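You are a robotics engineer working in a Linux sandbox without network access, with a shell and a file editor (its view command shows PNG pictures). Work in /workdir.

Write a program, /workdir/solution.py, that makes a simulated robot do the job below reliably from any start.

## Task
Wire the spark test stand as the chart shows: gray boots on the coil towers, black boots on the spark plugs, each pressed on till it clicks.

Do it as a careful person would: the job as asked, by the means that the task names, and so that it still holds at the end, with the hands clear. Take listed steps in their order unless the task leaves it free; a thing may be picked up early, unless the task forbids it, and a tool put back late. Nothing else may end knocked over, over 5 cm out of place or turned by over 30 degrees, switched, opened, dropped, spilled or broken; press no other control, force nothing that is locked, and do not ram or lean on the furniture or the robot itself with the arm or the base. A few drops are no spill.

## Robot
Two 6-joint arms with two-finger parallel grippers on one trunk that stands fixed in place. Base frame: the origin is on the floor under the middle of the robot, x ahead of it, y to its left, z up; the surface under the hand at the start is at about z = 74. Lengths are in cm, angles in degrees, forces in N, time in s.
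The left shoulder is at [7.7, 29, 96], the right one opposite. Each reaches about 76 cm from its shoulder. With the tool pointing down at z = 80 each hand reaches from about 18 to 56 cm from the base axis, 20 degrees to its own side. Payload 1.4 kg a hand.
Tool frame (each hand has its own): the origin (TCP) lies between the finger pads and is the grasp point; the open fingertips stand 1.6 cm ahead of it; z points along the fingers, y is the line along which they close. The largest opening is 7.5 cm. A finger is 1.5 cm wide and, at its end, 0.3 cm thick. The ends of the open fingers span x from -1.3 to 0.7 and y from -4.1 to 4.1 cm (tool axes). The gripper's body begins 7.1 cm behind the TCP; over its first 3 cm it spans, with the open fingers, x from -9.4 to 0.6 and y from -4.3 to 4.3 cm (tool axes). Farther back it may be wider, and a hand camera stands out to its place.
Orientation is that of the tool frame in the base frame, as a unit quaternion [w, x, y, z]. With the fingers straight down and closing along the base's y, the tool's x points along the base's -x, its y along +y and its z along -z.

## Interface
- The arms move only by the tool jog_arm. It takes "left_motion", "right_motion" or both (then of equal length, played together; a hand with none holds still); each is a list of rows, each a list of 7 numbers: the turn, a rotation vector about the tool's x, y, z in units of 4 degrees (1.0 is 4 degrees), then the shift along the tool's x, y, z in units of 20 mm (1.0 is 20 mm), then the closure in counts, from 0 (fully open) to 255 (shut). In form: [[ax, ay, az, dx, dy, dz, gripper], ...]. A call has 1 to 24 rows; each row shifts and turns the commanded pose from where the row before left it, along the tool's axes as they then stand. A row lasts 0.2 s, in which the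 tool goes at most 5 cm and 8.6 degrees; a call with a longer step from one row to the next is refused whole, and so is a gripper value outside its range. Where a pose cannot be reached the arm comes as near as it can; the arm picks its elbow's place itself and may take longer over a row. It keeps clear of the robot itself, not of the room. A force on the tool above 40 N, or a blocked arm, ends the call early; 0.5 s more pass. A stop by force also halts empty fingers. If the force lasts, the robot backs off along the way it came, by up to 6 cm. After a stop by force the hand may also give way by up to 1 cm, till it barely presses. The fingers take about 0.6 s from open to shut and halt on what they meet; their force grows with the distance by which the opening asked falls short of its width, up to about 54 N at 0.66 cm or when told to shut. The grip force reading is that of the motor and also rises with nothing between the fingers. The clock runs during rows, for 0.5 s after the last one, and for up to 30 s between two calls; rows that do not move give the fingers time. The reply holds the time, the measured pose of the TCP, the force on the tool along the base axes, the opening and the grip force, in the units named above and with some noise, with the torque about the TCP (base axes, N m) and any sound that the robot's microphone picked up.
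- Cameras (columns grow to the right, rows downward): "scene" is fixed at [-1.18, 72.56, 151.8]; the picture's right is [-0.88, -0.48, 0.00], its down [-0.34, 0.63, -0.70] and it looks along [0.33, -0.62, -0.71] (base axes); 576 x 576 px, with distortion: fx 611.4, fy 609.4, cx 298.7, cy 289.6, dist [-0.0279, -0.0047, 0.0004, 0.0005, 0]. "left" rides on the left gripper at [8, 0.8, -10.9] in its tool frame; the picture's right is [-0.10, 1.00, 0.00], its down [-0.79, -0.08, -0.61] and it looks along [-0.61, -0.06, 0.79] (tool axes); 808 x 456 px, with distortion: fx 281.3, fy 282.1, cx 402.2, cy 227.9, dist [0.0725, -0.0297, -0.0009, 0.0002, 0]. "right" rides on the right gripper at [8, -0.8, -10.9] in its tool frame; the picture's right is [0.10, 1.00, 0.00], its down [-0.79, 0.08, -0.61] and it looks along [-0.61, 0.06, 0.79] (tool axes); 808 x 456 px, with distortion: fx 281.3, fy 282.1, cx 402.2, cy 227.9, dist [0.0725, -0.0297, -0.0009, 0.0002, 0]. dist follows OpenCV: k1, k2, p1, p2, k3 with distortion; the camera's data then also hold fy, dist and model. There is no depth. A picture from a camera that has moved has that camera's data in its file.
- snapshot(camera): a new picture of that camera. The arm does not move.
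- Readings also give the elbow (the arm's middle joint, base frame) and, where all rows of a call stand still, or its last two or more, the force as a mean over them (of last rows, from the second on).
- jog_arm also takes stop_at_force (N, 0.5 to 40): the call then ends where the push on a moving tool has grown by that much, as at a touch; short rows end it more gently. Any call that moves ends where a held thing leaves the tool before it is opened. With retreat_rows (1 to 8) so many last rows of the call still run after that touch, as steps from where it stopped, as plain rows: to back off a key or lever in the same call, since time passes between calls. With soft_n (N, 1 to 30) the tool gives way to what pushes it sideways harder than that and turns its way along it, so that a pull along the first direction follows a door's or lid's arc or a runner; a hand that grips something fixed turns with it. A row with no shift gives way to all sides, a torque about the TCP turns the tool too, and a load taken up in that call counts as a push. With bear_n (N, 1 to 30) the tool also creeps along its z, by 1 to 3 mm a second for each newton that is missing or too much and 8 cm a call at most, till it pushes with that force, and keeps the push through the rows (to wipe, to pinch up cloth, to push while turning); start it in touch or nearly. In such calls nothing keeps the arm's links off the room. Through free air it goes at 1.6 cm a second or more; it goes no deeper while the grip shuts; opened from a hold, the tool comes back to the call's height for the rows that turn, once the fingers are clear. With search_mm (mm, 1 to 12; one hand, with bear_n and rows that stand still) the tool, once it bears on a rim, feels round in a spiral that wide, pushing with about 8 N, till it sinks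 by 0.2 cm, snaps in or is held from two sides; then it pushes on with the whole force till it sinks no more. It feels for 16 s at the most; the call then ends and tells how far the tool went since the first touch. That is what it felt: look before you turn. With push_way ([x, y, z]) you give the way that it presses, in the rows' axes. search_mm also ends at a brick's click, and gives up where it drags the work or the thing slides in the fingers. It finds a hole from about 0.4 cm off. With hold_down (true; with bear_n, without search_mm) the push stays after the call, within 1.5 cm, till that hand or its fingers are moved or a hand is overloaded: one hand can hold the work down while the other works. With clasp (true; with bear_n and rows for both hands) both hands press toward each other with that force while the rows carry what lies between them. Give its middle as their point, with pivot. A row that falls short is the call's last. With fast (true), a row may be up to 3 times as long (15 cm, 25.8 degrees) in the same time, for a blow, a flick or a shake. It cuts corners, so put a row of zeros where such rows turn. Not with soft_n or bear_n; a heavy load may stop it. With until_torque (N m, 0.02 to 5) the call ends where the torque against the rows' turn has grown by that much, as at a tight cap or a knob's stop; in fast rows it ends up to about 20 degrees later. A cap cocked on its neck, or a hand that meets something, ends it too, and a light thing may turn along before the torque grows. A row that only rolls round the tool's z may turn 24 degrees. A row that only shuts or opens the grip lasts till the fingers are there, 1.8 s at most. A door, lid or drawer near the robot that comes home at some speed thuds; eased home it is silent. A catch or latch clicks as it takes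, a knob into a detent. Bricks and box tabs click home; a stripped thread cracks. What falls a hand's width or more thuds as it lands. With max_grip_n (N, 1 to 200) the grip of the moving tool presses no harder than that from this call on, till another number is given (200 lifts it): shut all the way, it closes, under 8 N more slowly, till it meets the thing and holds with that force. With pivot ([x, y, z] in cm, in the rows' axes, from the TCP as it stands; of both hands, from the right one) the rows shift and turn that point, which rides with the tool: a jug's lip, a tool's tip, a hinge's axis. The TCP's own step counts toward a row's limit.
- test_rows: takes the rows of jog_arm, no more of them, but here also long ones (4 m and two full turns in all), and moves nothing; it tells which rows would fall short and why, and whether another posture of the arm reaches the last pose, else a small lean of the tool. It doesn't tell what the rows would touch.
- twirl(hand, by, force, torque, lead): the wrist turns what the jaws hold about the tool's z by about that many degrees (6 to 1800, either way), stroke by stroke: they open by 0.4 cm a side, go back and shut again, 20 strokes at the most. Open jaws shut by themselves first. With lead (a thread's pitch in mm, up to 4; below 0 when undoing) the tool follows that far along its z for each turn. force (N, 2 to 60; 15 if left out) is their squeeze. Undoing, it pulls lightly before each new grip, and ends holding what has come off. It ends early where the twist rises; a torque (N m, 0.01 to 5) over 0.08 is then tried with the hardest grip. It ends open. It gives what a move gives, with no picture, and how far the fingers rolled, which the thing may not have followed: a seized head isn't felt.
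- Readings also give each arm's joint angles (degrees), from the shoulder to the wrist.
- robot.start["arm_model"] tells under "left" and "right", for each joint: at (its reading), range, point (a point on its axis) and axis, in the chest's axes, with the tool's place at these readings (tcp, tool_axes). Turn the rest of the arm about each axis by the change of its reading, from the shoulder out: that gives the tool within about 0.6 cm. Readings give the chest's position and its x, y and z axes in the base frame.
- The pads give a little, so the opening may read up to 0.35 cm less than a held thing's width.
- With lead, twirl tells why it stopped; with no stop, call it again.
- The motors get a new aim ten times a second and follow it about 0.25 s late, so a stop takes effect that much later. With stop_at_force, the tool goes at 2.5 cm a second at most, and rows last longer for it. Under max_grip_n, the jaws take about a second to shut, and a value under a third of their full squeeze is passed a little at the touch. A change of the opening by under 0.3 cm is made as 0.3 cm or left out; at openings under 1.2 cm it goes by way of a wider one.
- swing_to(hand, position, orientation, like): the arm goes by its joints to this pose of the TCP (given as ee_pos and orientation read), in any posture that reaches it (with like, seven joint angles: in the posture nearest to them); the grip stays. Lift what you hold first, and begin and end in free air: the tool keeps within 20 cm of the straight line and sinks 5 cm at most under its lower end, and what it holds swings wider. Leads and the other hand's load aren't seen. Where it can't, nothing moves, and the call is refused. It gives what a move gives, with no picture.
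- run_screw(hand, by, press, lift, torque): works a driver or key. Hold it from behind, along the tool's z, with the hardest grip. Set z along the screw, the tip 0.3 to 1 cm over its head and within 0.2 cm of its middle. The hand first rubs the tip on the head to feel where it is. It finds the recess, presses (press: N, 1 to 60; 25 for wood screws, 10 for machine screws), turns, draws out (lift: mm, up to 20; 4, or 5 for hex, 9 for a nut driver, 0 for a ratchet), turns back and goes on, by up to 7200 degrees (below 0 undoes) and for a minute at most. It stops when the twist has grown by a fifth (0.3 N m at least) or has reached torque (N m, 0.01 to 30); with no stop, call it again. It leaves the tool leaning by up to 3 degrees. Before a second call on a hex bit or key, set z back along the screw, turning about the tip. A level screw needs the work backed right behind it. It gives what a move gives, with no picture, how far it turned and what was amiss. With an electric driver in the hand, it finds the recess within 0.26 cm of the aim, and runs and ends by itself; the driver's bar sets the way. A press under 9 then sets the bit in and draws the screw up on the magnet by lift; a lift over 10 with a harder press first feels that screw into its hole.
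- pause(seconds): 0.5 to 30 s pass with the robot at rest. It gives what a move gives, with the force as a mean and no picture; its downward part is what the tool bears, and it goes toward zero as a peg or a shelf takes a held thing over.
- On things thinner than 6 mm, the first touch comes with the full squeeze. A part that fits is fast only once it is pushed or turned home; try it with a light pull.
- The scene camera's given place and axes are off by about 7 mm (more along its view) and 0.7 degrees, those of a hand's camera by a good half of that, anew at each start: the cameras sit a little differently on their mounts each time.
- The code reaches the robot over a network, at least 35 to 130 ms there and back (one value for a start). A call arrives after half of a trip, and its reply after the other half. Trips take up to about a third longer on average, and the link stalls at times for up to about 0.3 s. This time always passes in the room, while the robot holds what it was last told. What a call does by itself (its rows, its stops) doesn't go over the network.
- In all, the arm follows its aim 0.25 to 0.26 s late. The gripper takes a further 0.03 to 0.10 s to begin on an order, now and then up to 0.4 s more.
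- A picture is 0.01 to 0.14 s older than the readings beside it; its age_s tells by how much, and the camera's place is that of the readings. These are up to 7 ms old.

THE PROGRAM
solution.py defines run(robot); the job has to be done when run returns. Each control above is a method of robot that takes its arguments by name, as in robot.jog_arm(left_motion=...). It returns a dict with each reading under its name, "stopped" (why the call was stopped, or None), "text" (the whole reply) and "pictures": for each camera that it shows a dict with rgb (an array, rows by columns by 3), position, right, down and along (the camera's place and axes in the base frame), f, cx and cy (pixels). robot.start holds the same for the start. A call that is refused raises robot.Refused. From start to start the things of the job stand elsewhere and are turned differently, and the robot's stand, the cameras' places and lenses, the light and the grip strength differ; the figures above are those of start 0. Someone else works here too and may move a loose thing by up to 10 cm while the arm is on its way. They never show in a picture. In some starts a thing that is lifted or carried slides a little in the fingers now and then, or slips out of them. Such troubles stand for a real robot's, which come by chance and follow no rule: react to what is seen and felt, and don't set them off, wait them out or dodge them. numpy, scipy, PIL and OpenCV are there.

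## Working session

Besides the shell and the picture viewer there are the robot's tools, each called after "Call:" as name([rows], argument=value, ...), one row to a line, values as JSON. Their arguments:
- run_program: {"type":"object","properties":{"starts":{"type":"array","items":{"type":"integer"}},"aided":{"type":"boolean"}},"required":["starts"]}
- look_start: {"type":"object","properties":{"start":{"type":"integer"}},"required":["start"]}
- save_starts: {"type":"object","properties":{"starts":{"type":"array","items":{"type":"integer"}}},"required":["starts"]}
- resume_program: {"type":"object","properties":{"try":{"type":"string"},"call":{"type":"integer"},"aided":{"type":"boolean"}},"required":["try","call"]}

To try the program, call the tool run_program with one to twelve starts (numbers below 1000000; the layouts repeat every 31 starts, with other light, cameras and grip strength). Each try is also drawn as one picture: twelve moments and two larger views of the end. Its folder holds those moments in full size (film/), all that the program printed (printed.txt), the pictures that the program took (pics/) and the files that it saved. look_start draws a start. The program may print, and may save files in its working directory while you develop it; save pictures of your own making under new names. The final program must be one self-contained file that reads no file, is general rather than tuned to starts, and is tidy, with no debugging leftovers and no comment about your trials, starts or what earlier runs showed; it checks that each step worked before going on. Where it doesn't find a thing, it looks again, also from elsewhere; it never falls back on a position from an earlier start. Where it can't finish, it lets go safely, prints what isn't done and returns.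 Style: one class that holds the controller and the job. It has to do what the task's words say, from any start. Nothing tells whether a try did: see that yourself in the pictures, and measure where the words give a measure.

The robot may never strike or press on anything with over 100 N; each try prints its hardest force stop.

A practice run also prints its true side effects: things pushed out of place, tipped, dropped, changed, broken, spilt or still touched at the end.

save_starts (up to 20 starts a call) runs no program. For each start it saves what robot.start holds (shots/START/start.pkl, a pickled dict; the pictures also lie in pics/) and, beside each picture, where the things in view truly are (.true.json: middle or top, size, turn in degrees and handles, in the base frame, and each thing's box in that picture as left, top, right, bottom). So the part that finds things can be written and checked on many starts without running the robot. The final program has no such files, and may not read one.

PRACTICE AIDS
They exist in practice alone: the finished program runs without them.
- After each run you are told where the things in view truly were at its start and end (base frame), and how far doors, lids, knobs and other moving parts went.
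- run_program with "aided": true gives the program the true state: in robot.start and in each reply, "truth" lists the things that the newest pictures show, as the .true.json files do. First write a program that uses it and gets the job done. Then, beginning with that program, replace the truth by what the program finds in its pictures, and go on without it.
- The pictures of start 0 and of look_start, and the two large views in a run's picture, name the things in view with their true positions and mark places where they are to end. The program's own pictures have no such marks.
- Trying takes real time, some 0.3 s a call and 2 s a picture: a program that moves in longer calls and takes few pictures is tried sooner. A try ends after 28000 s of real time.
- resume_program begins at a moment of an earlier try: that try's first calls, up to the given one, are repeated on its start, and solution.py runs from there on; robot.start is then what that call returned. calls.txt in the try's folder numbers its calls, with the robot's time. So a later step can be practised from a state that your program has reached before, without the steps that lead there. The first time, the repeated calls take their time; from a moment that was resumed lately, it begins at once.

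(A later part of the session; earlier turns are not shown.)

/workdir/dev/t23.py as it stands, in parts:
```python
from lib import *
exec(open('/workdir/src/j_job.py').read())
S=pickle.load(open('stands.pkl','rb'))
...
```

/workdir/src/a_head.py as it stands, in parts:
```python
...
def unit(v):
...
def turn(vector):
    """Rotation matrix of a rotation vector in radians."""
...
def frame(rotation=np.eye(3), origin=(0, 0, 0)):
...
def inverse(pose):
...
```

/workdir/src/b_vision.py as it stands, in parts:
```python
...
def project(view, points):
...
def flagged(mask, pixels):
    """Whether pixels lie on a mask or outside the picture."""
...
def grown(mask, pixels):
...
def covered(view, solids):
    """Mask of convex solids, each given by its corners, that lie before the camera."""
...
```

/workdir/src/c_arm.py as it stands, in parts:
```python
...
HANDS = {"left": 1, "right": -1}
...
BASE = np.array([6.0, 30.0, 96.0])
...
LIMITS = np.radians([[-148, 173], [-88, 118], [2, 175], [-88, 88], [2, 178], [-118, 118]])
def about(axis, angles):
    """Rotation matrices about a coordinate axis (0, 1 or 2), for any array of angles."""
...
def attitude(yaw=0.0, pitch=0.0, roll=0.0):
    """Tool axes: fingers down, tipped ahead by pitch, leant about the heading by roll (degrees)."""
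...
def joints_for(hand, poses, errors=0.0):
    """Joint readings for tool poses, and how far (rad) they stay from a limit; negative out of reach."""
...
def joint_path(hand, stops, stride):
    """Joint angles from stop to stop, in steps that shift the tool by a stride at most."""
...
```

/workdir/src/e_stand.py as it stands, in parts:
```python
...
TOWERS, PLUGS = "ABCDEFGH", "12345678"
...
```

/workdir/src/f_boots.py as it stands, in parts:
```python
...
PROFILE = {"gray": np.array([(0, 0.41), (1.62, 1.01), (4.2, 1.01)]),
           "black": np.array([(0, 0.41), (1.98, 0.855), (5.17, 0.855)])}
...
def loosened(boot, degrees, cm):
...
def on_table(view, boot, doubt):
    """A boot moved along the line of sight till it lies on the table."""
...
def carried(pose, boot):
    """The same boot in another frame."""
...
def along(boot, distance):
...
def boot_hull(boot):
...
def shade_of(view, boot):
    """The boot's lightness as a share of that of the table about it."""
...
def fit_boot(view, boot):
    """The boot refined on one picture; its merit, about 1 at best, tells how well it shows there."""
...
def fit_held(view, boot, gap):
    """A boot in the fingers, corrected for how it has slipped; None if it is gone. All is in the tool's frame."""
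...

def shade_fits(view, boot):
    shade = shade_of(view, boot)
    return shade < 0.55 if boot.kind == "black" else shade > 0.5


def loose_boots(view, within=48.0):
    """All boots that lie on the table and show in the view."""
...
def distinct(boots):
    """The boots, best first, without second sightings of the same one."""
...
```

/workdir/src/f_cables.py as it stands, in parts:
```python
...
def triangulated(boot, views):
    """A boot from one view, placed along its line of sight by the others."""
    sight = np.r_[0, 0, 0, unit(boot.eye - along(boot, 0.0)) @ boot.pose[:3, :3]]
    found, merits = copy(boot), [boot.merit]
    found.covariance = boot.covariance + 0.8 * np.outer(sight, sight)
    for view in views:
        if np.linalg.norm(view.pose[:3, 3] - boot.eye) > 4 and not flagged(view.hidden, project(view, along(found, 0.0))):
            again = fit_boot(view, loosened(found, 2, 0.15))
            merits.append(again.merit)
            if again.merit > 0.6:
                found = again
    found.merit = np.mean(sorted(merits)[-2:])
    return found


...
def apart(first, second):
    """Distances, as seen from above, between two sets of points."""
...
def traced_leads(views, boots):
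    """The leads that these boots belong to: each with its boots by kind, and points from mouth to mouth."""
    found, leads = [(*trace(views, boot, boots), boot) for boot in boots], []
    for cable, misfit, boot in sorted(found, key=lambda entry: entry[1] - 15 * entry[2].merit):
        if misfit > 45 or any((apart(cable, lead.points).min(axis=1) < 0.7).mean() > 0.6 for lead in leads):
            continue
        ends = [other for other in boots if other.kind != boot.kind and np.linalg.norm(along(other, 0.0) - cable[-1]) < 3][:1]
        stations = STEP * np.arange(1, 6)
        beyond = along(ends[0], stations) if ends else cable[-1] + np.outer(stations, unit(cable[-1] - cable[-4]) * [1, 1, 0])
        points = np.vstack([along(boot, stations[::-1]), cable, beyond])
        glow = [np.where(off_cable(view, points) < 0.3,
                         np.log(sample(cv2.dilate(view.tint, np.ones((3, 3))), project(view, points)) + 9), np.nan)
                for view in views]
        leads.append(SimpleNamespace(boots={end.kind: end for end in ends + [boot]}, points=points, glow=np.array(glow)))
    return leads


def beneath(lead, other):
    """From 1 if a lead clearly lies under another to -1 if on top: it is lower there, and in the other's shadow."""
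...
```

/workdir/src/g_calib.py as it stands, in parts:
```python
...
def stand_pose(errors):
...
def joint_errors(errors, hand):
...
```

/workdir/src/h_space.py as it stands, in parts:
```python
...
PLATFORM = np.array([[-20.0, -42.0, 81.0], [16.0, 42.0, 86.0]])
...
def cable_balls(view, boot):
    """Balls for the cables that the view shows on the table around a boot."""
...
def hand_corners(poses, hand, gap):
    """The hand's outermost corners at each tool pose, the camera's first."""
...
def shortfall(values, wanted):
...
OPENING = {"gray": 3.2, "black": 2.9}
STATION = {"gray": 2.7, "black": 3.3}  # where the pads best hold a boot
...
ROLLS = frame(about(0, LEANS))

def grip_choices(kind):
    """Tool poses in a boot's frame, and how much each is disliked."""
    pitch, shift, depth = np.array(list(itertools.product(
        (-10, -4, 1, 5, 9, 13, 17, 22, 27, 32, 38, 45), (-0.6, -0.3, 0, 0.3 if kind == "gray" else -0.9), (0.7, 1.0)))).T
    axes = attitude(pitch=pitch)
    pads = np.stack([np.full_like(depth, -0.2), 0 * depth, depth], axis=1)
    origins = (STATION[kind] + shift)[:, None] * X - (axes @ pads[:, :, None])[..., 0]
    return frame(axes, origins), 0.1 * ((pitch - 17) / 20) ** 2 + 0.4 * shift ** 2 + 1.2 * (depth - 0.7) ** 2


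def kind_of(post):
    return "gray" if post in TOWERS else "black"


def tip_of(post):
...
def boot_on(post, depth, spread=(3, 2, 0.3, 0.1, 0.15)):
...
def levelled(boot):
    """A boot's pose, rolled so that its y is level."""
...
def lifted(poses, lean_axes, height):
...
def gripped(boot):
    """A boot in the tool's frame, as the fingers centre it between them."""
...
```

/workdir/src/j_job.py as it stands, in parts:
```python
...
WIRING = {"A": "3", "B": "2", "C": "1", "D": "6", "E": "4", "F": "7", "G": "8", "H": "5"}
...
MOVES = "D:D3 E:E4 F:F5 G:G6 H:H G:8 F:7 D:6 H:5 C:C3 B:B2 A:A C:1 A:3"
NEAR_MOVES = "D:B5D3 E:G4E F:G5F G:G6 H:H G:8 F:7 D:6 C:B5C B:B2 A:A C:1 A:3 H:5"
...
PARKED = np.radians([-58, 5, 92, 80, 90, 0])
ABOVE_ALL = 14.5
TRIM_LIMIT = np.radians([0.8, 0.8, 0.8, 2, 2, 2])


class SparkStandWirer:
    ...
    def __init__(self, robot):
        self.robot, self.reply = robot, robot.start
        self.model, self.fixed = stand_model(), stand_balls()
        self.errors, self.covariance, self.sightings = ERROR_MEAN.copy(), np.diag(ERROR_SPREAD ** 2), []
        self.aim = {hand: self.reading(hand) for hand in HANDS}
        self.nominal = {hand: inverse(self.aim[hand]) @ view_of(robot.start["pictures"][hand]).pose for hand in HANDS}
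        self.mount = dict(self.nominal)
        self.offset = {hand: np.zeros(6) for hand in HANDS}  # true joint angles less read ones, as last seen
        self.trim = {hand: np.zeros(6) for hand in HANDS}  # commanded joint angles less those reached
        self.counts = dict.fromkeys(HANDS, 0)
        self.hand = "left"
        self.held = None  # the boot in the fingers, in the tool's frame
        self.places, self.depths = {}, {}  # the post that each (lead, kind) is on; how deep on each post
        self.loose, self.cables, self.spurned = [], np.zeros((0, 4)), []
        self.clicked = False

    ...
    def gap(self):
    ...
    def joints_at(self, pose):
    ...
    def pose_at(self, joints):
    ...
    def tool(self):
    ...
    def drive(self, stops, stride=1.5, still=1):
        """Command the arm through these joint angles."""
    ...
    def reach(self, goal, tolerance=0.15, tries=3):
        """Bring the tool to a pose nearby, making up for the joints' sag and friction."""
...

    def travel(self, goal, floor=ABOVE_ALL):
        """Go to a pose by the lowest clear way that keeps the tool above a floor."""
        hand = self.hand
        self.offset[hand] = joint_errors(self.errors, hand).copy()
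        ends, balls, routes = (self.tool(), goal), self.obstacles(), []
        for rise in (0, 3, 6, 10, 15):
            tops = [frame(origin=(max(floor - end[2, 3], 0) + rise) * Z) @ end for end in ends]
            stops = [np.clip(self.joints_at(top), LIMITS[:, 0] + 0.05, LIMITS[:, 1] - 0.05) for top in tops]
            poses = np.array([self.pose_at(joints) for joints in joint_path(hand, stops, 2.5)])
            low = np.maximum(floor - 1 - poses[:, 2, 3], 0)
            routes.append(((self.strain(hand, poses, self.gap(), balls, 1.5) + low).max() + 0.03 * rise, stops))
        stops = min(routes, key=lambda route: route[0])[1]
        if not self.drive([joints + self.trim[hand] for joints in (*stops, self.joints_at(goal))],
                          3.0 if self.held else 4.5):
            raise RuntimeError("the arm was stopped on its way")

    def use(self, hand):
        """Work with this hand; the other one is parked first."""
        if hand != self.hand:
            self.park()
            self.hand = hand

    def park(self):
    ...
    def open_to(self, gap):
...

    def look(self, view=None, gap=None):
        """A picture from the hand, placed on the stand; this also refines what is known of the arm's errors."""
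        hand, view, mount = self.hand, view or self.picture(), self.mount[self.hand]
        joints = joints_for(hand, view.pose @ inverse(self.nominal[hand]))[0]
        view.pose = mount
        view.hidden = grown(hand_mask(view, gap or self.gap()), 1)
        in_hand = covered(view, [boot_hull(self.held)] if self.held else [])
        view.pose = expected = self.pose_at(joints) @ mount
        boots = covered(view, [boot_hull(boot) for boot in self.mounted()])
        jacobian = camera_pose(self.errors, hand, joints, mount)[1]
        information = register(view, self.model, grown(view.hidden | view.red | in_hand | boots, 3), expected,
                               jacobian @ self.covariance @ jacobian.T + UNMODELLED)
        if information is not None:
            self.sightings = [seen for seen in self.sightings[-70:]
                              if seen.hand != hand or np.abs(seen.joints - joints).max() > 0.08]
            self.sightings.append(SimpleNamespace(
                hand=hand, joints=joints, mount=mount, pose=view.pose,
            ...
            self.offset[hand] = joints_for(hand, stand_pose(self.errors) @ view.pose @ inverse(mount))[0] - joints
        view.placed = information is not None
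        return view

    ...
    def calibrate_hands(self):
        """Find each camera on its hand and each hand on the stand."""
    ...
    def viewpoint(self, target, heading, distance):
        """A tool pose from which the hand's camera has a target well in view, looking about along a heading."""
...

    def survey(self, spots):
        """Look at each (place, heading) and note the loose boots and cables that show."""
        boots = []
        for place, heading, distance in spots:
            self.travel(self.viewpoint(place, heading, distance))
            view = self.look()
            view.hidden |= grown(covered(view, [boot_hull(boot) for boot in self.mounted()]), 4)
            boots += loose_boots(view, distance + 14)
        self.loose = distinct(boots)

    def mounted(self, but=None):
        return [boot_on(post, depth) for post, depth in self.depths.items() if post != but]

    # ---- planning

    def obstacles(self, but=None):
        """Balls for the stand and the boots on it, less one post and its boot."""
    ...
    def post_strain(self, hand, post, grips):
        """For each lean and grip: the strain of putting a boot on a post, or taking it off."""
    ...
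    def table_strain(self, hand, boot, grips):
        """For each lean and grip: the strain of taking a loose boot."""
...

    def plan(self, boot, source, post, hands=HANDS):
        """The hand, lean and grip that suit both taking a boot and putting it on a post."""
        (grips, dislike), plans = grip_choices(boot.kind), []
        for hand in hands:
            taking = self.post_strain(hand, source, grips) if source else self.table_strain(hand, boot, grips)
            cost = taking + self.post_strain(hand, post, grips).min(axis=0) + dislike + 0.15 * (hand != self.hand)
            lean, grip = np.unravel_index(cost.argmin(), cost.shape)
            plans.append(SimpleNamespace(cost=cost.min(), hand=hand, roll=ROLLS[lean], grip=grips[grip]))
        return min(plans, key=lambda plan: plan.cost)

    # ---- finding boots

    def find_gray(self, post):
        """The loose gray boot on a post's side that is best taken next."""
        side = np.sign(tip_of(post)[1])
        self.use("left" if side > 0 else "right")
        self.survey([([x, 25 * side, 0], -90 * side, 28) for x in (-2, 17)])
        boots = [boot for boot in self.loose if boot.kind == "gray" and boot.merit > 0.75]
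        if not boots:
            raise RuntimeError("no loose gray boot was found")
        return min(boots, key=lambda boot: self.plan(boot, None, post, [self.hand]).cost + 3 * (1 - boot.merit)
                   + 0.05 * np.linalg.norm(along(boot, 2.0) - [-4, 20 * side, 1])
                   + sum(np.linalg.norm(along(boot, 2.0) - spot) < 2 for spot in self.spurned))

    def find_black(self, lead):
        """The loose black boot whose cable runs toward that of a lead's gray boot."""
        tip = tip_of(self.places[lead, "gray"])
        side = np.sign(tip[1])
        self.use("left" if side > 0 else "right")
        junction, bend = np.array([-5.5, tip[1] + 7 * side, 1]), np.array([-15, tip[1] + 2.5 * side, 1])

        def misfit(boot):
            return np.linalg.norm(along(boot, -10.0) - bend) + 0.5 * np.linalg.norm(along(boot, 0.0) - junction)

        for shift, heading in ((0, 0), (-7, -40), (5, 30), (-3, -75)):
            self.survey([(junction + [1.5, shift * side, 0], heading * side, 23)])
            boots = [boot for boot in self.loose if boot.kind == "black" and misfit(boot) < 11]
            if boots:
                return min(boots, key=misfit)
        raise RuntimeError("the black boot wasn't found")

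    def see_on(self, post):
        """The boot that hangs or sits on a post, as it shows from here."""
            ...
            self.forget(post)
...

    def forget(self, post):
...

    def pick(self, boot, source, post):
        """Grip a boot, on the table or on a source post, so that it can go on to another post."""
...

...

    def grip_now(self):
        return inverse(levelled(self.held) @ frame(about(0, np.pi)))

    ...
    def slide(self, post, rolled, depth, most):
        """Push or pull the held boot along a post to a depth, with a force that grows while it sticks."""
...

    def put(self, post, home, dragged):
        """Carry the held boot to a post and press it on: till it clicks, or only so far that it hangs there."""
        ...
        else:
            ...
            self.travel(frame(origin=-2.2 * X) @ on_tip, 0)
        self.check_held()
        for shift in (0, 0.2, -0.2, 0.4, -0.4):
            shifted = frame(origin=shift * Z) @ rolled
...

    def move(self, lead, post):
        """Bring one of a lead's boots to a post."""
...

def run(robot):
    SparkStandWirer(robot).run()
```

View /workdir/dev/z.png

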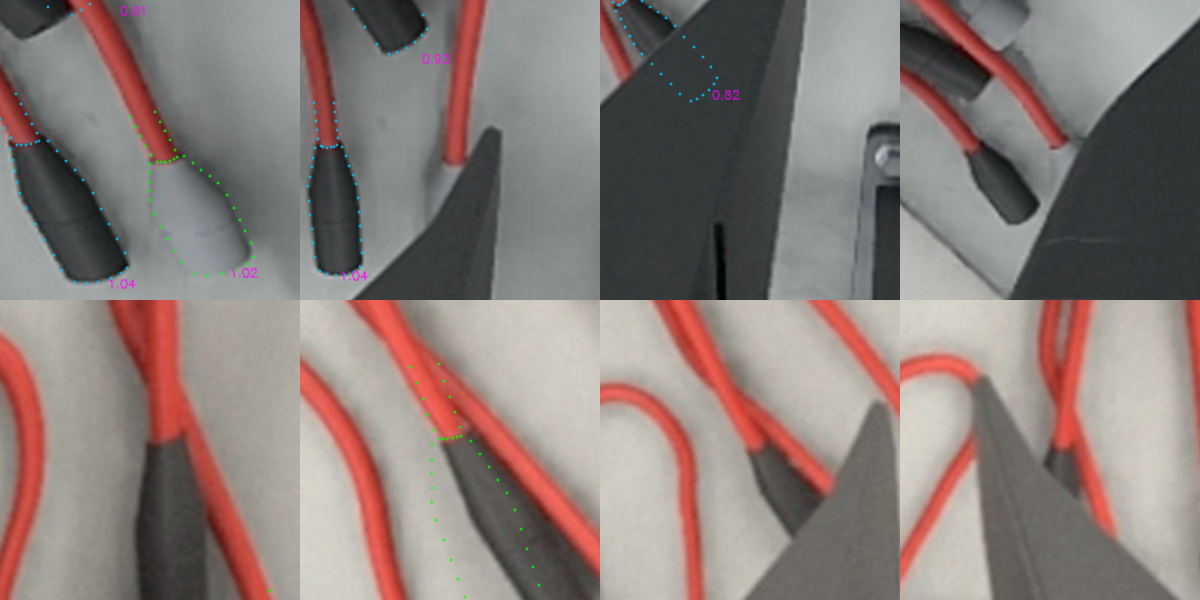

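```bash
cd /workdir; cp src/j_job.py old/j_job_v17.py; python - <<'E'
p='/workdir/src/f_cables.py'; s=open(p).read()
s=s.replace("""        if np.linalg.norm(view.pose[:3, 3] - boot.eye) > 4 and not flagged(view.hidden, project(view, along(found, 0.0))):
""","""        hidden = flagged(view.hidden, project(view, along(found, np.array([-1.5, 0, 2])))).any()
        if np.linalg.norm(view.pose[:3, 3] - boot.eye) > 4 and not hidden:
""")
s=s.replace("""        ends = [other for other in boots if other.kind != boot.kind and np.linalg.norm(along(other, 0.0) - cable[-1]) < 3][:1]
""","""        misses = [np.linalg.norm(along(other, 0.0) - cable[-1]) + 9 * (other.kind == boot.kind) for other in boots]
        ends = [boots[np.argmin(misses)]] * int(min(misses) < 3)
""")
s+='''

def wing_of(lead):
    """To which side of its gray boot's heading a lead bends: 1 to the left, -1 to the right."""
    pose = lead.boots["gray"].pose
    order = 1 if np.linalg.norm(lead.points[5] - pose[:3, 3]) < np.linalg.norm(lead.points[-6] - pose[:3, 3]) else -1
    ways = np.diff(lead.points[::order][13:-13], axis=0)
    return 1 if np.cross(ways[:-1], ways[1:])[:, 2].sum() < 0 else -1
'''
open(p,'w').write(s)

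p='/workdir/src/j_job.py'; s=open(p).read()
def between(a,b,new):
    global s
    i=s.index(a); j=s.index(b,i); s=s[:i]+new+s[j:]
s=s.replace("ABOVE_ALL = 14.5\n","ABOVE_ALL = 14.5\nHANGING = 24.0  # held this high by one boot, a lead hangs clear of the table\nAWKWARD = 2.5  # a plan that costs more isn't tried\n")
s=s.replace("""        self.loose, self.cables, self.spurned = [], np.zeros((0, 4)), []
""","""        self.loose, self.cables = [], np.zeros((0, 4))  # boots and bits of cable on the table, as last seen
        self.lying, self.spurned = [], []  # the leads that were left on the table; where picks have failed
        self.trail = []  # the way that the held boot has come
""")
between("    def travel(","    def use(",'''    def raised(self, pose, height):
        """Joint angles for a pose lifted by so much, and drawn toward the shoulder if the reach needs it."""
        hand, based = self.hand, stand_pose(self.errors) @ frame(origin=height * Z) @ pose
        inward = unit((BASE * [1, HANDS[hand], 1] - based[:3, 3]) * [1, 1, 0])
        pulls = np.r_[0:25, -1:-12:-1] * (height > 0)
        joints, room = joints_for(hand, frame(origin=np.outer(pulls, inward)) @ based, self.offset[hand])
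        return np.clip(joints[(np.minimum(room, 0.12) - 0.002 * abs(pulls)).argmax()], *(LIMITS + [0.05, -0.05]).T)

    def travel(self, goal, floor=ABOVE_ALL):
        """Go to a pose by the lowest clear way that keeps the tool above a floor."""
        hand = self.hand
        self.offset[hand] = joint_errors(self.errors, hand).copy()
        ends, balls, routes = (self.tool(), goal), self.obstacles(), []
        for rise in (0, 3, 6, 10, 15):
            stops = [self.raised(end, max(floor - end[2, 3], 0) + rise) for end in ends]
            poses = np.array([self.pose_at(joints) for joints in joint_path(hand, stops, 2.5)])
            low = np.maximum(floor - 1 - poses[:, 2, 3], 0)
            routes.append(((self.strain(hand, poses, self.gap(), balls, 1.5) + low).max() + 0.03 * rise, stops))
        self.follow([*min(routes, key=lambda route: route[0])[1], self.joints_at(goal)])

    def follow(self, stops):
        """Go through these joint angles in free air."""
        self.trail += [self.joints(), *stops]
        if not self.drive([joints + self.trim[self.hand] for joints in stops], 2.5 if self.held else 4.5):
            raise RuntimeError("the arm was stopped on its way")

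''')
between("    def survey(","    def mounted(",'''    def survey(self, spots):
        """Look at each (place, heading, distance) and note the loose boots; returns the views."""
        views, boots = [], []
        for place, heading, distance in spots:
            self.travel(self.viewpoint(place, heading, distance))
            view = self.look(place=abs(place[1]) < 35)
            view.hidden |= grown(covered(view, [boot_hull(boot) for boot in self.mounted()]), 4)
            views.append(view)
            boots += loose_boots(view, distance + 14)
        self.loose = distinct([triangulated(boot, views) for boot in distinct(boots)])
        self.cables = np.zeros((0, 4))
        return views

''')
s=s.replace("def look(self, view=None, gap=None):","def look(self, view=None, gap=None, place=True):")
s=s.replace("""        view.pose = expected = self.pose_at(joints) @ mount
""","""        view.pose = expected = self.pose_at(joints) @ mount
        if not place:
            return view
""").replace("        view.placed = information is not None\n","")
between("    def plan(","    def see_on(",'''    def plan(self, boot, source, post, hands=HANDS):
        """The hand, lean and grip that suit taking a boot and, if one is given, putting it on a post."""
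        (grips, dislike), plans = grip_choices(boot.kind, either_way=not (source or post)), []
        for hand in hands:
            cost = self.post_strain(hand, source, grips) if source else self.table_strain(hand, boot, grips)
            cost += dislike + 0.15 * (hand != self.hand) + (self.post_strain(hand, post, grips).min(axis=0) if post else 0)
            lean, grip = np.unravel_index(cost.argmin(), cost.shape)
            plans.append(SimpleNamespace(cost=cost.min(), hand=hand, roll=ROLLS[lean], grip=grips[grip]))
        return min(plans, key=lambda plan: plan.cost)

    # ---- finding boots

    def find_lead(self, post):
        """The loose lead that is best taken next to a tower: on top of the others, and most in the way."""
        def dislike(lead):
            gray = lead.boots["gray"]
            return (min(self.plan(gray, None, post).cost, self.plan(gray, None, None).cost + AWKWARD) / 2
                    + 3 * sum(max(beneath(lead, other), 0) for other in leads) + 3 * max(0.85 - gray.merit, 0)
                    + 0.06 * apart(lead.points, tip_of(post)[None] - 7 * X).min() + 0.4 * (len(lead.boots) < 2)
                    + sum(np.linalg.norm(along(gray, 2.0) - spot) < 2 for spot in self.spurned))

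        near = side_of(post)
        for side, spots in ((near, SIDE_VIEWS), (near, WIDER_VIEWS), (-near, SIDE_VIEWS)):
            self.use("left" if side > 0 else "right")
            views = self.survey([([x, y * side, 0], heading * side, 28) for x, y, heading in spots])
            leads = traced_leads(views, self.loose)
            choices = [lead for lead in leads if "gray" in lead.boots and lead.boots["gray"].merit > 0.55]
            if choices:
                best = min(choices, key=dislike)
                self.lying = [lead for lead in leads if lead is not best]
                return best
        raise RuntimeError("no loose gray boot was found")

    def find_black(self, lead):
        """The loose black boot whose cable runs toward that of a lead's gray boot."""
        tower = self.places[lead, "gray"]
        tip, side = tip_of(tower), side_of(tower)
        self.use("left" if side > 0 else "right")
        junction, bend = np.array([-5.5, tip[1] + 7 * side, 1]), np.array([-15, tip[1] + 2.5 * side, 1])
        foreign = [other.boots["black"] for other in self.lying if "black" in other.boots]

        def misfit(boot):
            known = any(np.linalg.norm(along(boot, 0.0) - along(other, 0.0)) < 1.5 for other in foreign)
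            return (np.linalg.norm(along(boot, -10.0) - bend) + 0.5 * np.linalg.norm(along(boot, 0.0) - junction)
                    + 9 * known + 10 * max(0.8 - boot.merit, 0))

        for looks in (((0, 0), (3, -60)), ((-7, -40), (7, 20)), ((-3, -90), (-9, 20))):
            self.survey([(junction + [1.5, shift * side, 0], heading * side, 23) for shift, heading in looks])
            boots = [boot for boot in self.loose if boot.kind == "black" and misfit(boot) < 14]
            if boots:
                return min(boots, key=misfit)
        raise RuntimeError("the black boot wasn't found")

''')
between("    def pick(","    def grip_now(",'''    def approach(self, boot, source, post):
        """Open the hand above a boot, on the table or on a source post, so that it can go on to another post."""
        plan = self.plan(boot, source, post)
        if plan.cost > 3 * AWKWARD:
            raise RuntimeError("the hand can't get at the boot")
        self.use(plan.hand)
        self.open_to(OPENING[boot.kind])
        rolled = levelled(boot) @ plan.roll
        self.travel(lifted(rolled @ plan.grip, rolled, 5))
        return plan

    def grip(self, boot):
        before = carried(inverse(self.tool()), boot)
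        self.open_to(0)
        if not 0.8 < self.gap() < 2.3:
            raise RuntimeError("the fingers missed the boot")
        self.held, self.trail = gripped(before), [self.joints()]

    def pick_up(self, boot, post):
        """Take a boot from the table, finding it anew on the way down."""
        self.spurned.append(along(boot, 2.0))
        plan = self.approach(boot, None, post)
        propped = along(boot, 2.0)[2] > PROFILE[boot.kind][-1, 1] + 0.45
        for height in (2.2, 0, None):
            view = self.look()
            boot = fit_boot(view, loosened(boot, 3, 0.2) if propped else on_table(view, boot, 0.3))
            if boot.merit < 0.5 or height and not shade_fits(view, boot, 0.1):
                raise RuntimeError("the boot isn't where it was seen")
            if height:
                self.cables = cable_balls(view, boot)
                plan = self.plan(boot, None, post, [self.hand])
            if height is not None:
                rolled = levelled(boot) @ plan.roll
                goal = lifted(rolled @ plan.grip, rolled, height)
                goal[2, 3] += max(0.15 - hand_corners(goal[None], self.hand, self.gap())[..., 2].min(), 0)
                self.reach(goal)
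        self.grip(boot)
        self.follow([self.joints_at(lifted(self.tool(), rolled, 4))])

    def pull_off(self, source, post):
        """Take the boot off a post."""
        plan = self.approach(boot_on(source, self.depths[source]), source, post)
        self.reach(levelled(self.see_on(source)) @ plan.roll @ plan.grip)
        self.grip(self.see_on(source))
        if self.slide(source, boot_on(source, 0).pose @ plan.roll, -0.7, 38) > 0:
            self.held = None
            raise RuntimeError("the boot wouldn't come off")
        self.forget(source)
        self.trail = [self.joints()]

    def check_held(self):
        """Look, and see how the boot lies in the fingers now."""
        view = self.look()
        view.pose = self.mount[self.hand]
        seen = self.gap() > 0.7 and fit_held(view, self.held, self.gap())
        if not seen:
            raise RuntimeError("the boot has slipped")
        self.held = seen

''')
between("    def put(","        self.check_held()\n        for shift in",'''    def way_in(self, post):
        """Tool poses that bring a hanging lead down before a tower, slewed so that it passes the robot's platform."""
        side, room, y = side_of(post), self.errors[12] - PLATFORM[1, 0], tip_of(post)[1]
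        slew, y = np.arccos(min((room - 6.5) / 16.5, 1)), y + side * np.interp(room, [15, 18], [12, 4])
        return [boot_pose([-6, *place], -side * angle) @ self.grip_now() for angle, *place in (
            (max(slew, 1.0), 26 * side, HANGING), (slew, y, HANGING), (slew, y, 9))]

    def lay_down(self, side, turn_over=0):
        """Lay the held lead on a free spot; it is rolled over on the way down if it bends to that side (1: left)."""
        spots = np.array(list(itertools.product(range(-9, 16, 2), side * np.arange(20, 37, 4), -side * np.radians([90, 70, 110, 45]))))
        poses = boot_pose(np.c_[spots[:, :2], np.full(len(spots), 2.5 if turn_over else 1.6)], spots[:, 2])
        outline = np.array([(x, y * side, 0, 1) for x in range(-16, 4, 2) for y in (-1, 2, 5)])
        taken = np.vstack([self.fixed[:, :3]] + [lead.points for lead in self.lying])
        outlines = (outline @ np.swapaxes(poses, 1, 2))[..., :3]
        crowding = [shortfall(apart(points, taken).min(axis=1), 3).mean() + shortfall(points[:, 0].min() + 14, 4)
                    for points in outlines]
        low = poses @ frame(about(0, -1.05 * turn_over)) @ self.grip_now()
        drift = poses[:, :3, 1] * (-9 * turn_over or 2 * side)
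        high = frame(origin=drift + (HANGING - 3) * Z) @ low
        strain = sum(self.strain(self.hand, ends, 3.2, self.obstacles(), 1.0) for ends in (low, high))
        best = (strain + 4 * np.array(crowding) + 0.01 * np.hypot(spots[:, 0] + 3, abs(spots[:, 1]) - 26)).argmin()
        self.travel(high[best], HANGING - 2)
        self.follow([self.joints_at(pose) for pose in (frame(origin=-7 * Z) @ high[best], low[best])])
        self.release()

    def release(self):
        """Open the fingers and draw the hand back."""
        self.held = None
        self.open_to(3.2)
        self.reach(self.tool() @ frame(origin=-2.5 * Z), 1)
        self.reach(frame(origin=3 * Z) @ self.tool(), 1)

    def put(self, post, home):
        """Carry the held boot to a post and press it on: till it clicks, or only so far that it hangs there."""
        kind = self.held.kind
        roll = ROLLS[self.post_strain(self.hand, post, self.grip_now()[None]).argmin()]
        rolled = boot_on(post, 0).pose @ roll
        on_tip = rolled @ self.grip_now()
        if kind == "black":
            self.travel(lifted(frame(origin=-1.3 * X) @ on_tip, rolled, 3))
        else:
            self.travel(frame(origin=-2.2 * X) @ on_tip, 0)
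''')
between("    def move(","def run(robot)",'''    # ---- the job

    def fetch(self, post):
        """Bring a loose lead before a tower. One that lies awkwardly or upside down is first laid down anew."""
        side = side_of(post)
        for last in (False, False, True):
            lead = self.find_lead(post)
            gray, turn_over = lead.boots["gray"], 0 if wing_of(lead) == side else -side
            ready = last or not turn_over and self.plan(gray, None, post).cost < AWKWARD
            self.pick_up(gray, post if ready else None)
            if ready:
                first, *rest = self.way_in(post)
                self.travel(first, HANGING)
                return self.follow([self.joints_at(pose) for pose in rest])
            self.lay_down(side, turn_over)

    def move(self, lead, post):
        """Bring one of a lead's boots to a post."""
        kind, source = kind_of(post), self.places.get((lead, kind_of(post)))
        if source:
            self.pull_off(source, post)
        elif kind == "black":
            self.pick_up(self.find_black(lead), post)
        elif (lead, "black") in self.places:
            raise RuntimeError("the gray boot has come off")
        else:
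            self.fetch(post)
        try:
            self.put(post, post in (lead, WIRING[lead]))
        except RuntimeError:
            if source and self.gap() > 0.7:
                self.put(source, False)
                self.places[lead, kind] = source
            raise
        self.places[lead, kind] = post
        self.see_on(post)

    def take_off(self, lead):
        """Lay a lead that is on the stand by one boot only back on the table."""
        posts = [post for (name, _), post in self.places.items() if name == lead]
        if len(posts) == 1:
            self.pull_off(posts[0], None)
            self.follow([self.joints_at(pose) for pose in self.way_in(posts[0])[::-1]])
            self.lay_down(side_of(lead))

    def let_go(self):
        """Put what the hand holds back where it came from, and lift the hand clear."""
        if self.held and self.gap() > 0.7:
            self.drive([joints + self.trim[self.hand] for joints in self.trail[::-1]], 2.5)
        self.release()

    def attempt(self, tries, step, *arguments):
        """Try a step so many times at most; returns whether it worked."""
        for _ in range(tries):
            try:
                step(*arguments)
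                return True
            except (RuntimeError, self.robot.Refused) as trouble:
                self.note(f"{step.__name__} {' to '.join(arguments)}: {trouble}")
                self.let_go()
        return False

    def wire(self, lead, posts):
        """Take a lead's boots to these posts in turn. A fresh lead that gives trouble is begun again."""
        fresh = (lead, "gray") not in self.places
        for again in range(3):
            if again and fresh:
                self.attempt(2, self.take_off, lead)
            if all(self.attempt(3 if post in TOWERS else 2, self.move, lead, post) for post in posts):
                return True
        return False

    def note(self, text):
        print(text)

    def run(self):
        self.calibrate_hands()
        self.todo = (NEAR_MOVES if self.errors[12] < 33.5 else MOVES).split()
        for move in self.todo:
            if not self.wire(move[0], move[2:]):
                break
        self.park()


''')
s=s.replace("TRIM_LIMIT =","SIDE_VIEWS = ((-4, 25, -90), (16, 25, -90), (14, 39, -90), (-4, 39, -90))  # x, y and heading, on the left\nWIDER_VIEWS = ((-8, 6, 0), (-10, 22, -60), (-8, 48, -70), (10, 50, -70), (26, 34, -70))\nTRIM_LIMIT =")
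open(p,'w').write(s)

p='/workdir/src/h_space.py'; s=open(p).read()
between("def grip_choices(","def kind_of(",'''def grip_choices(kind, either_way):
    """Tool poses in a boot's frame, and how much each is disliked."""
    yaw, pitch, shift, depth = np.array(list(itertools.product(
        (0, 180)[:1 + either_way], (-10, -4, 1, 5, 9, 13, 17, 22, 27, 32, 38, 45),
        (-0.6, -0.3, 0, 0.3 if kind == "gray" else -0.9), (0.7, 1.0)))).T
    axes = attitude(yaw, pitch)
    pads = np.stack([np.full_like(depth, -0.2), 0 * depth, depth], axis=1)
    origins = (STATION[kind] + shift)[:, None] * X - (axes @ pads[:, :, None])[..., 0]
    return frame(axes, origins), yaw / 400 + 0.1 * ((pitch - 17) / 20) ** 2 + 0.4 * shift ** 2 + 1.2 * (depth - 0.7) ** 2


def boot_pose(middle, heading):
    """The pose of a level boot, from where its middle is."""
    return frame(about(2, heading), middle) @ frame(origin=-2.1 * X)


def side_of(post):
    return 1 if tip_of(post)[1] > 0 else -1


''')
open(p,'w').write(s)
p='/workdir/src/f_boots.py'; s=open(p).read()
s=s.replace('''def shade_fits(view, boot):
    shade = shade_of(view, boot)
    return shade < 0.55 if boot.kind == "black" else shade > 0.5''','''def shade_fits(view, boot, slack=0.0):
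    shade = shade_of(view, boot)
    return shade < 0.55 + slack if boot.kind == "black" else shade > 0.5 - slack''')
open(p,'w').write(s)
E
grep -n "def grip_now" -A3 src/j_job.py; grep -n "def levelled" -A12 src/h_space.py
```

```text
391:    def grip_now(self):
392-        return inverse(levelled(self.held) @ frame(about(0, np.pi)))
393-
394-    def mouth(self, post):
122:def levelled(boot):
123-    """A boot's pose, rolled so that its y is level."""
124-    return frame(np.column_stack([boot.pose[:3, 0], *across(boot.pose[:3, 0])]), boot.pose[:3, 3])
125-
126-
127-def lifted(poses, lean_axes, height):
128-    return frame(poses[..., :3, :3], poses[..., :3, 3] + height * lean_axes[..., :3, 2])
129-
130-
131-def gripped(boot):
132-    """A boot in the tool's frame, as the fingers centre it between them."""
133-    return boot_at(boot.kind, boot.pose[:3, 3] * [1, 0, 1], unit(boot.pose[:3, 0] * [1, 0, 1]), np.ones(5))
```

```bash
cd /workdir; ls; wc -l src/*.py dev/wrap.py dev/mock.py; cat mk.sh
```

```text
dev
mk.sh
old
pics
runs
shots
solution.py
src
start0
   56 src/a_head.py
  259 src/b_vision.py
   84 src/c_arm.py
   65 src/d_hand.py
   87 src/e_stand.py
  234 src/f_boots.py
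   97 src/f_cables.py
   61 src/g_calib.py
  133 src/h_space.py
  566 src/j_job.py
  101 dev/wrap.py
   19 dev/mock.py
 1762 total
#!/bin/bash
# [EXP=file] mk.sh STOP [RESUME]
cd /workdir; cat src/*.py dev/wrap.py $EXP > solution.py; echo "STOP = ${1:-99}; RESUME = '${2}'" >> solution.py; python -c "import ast;ast.parse(open('solution.py').read())"
```

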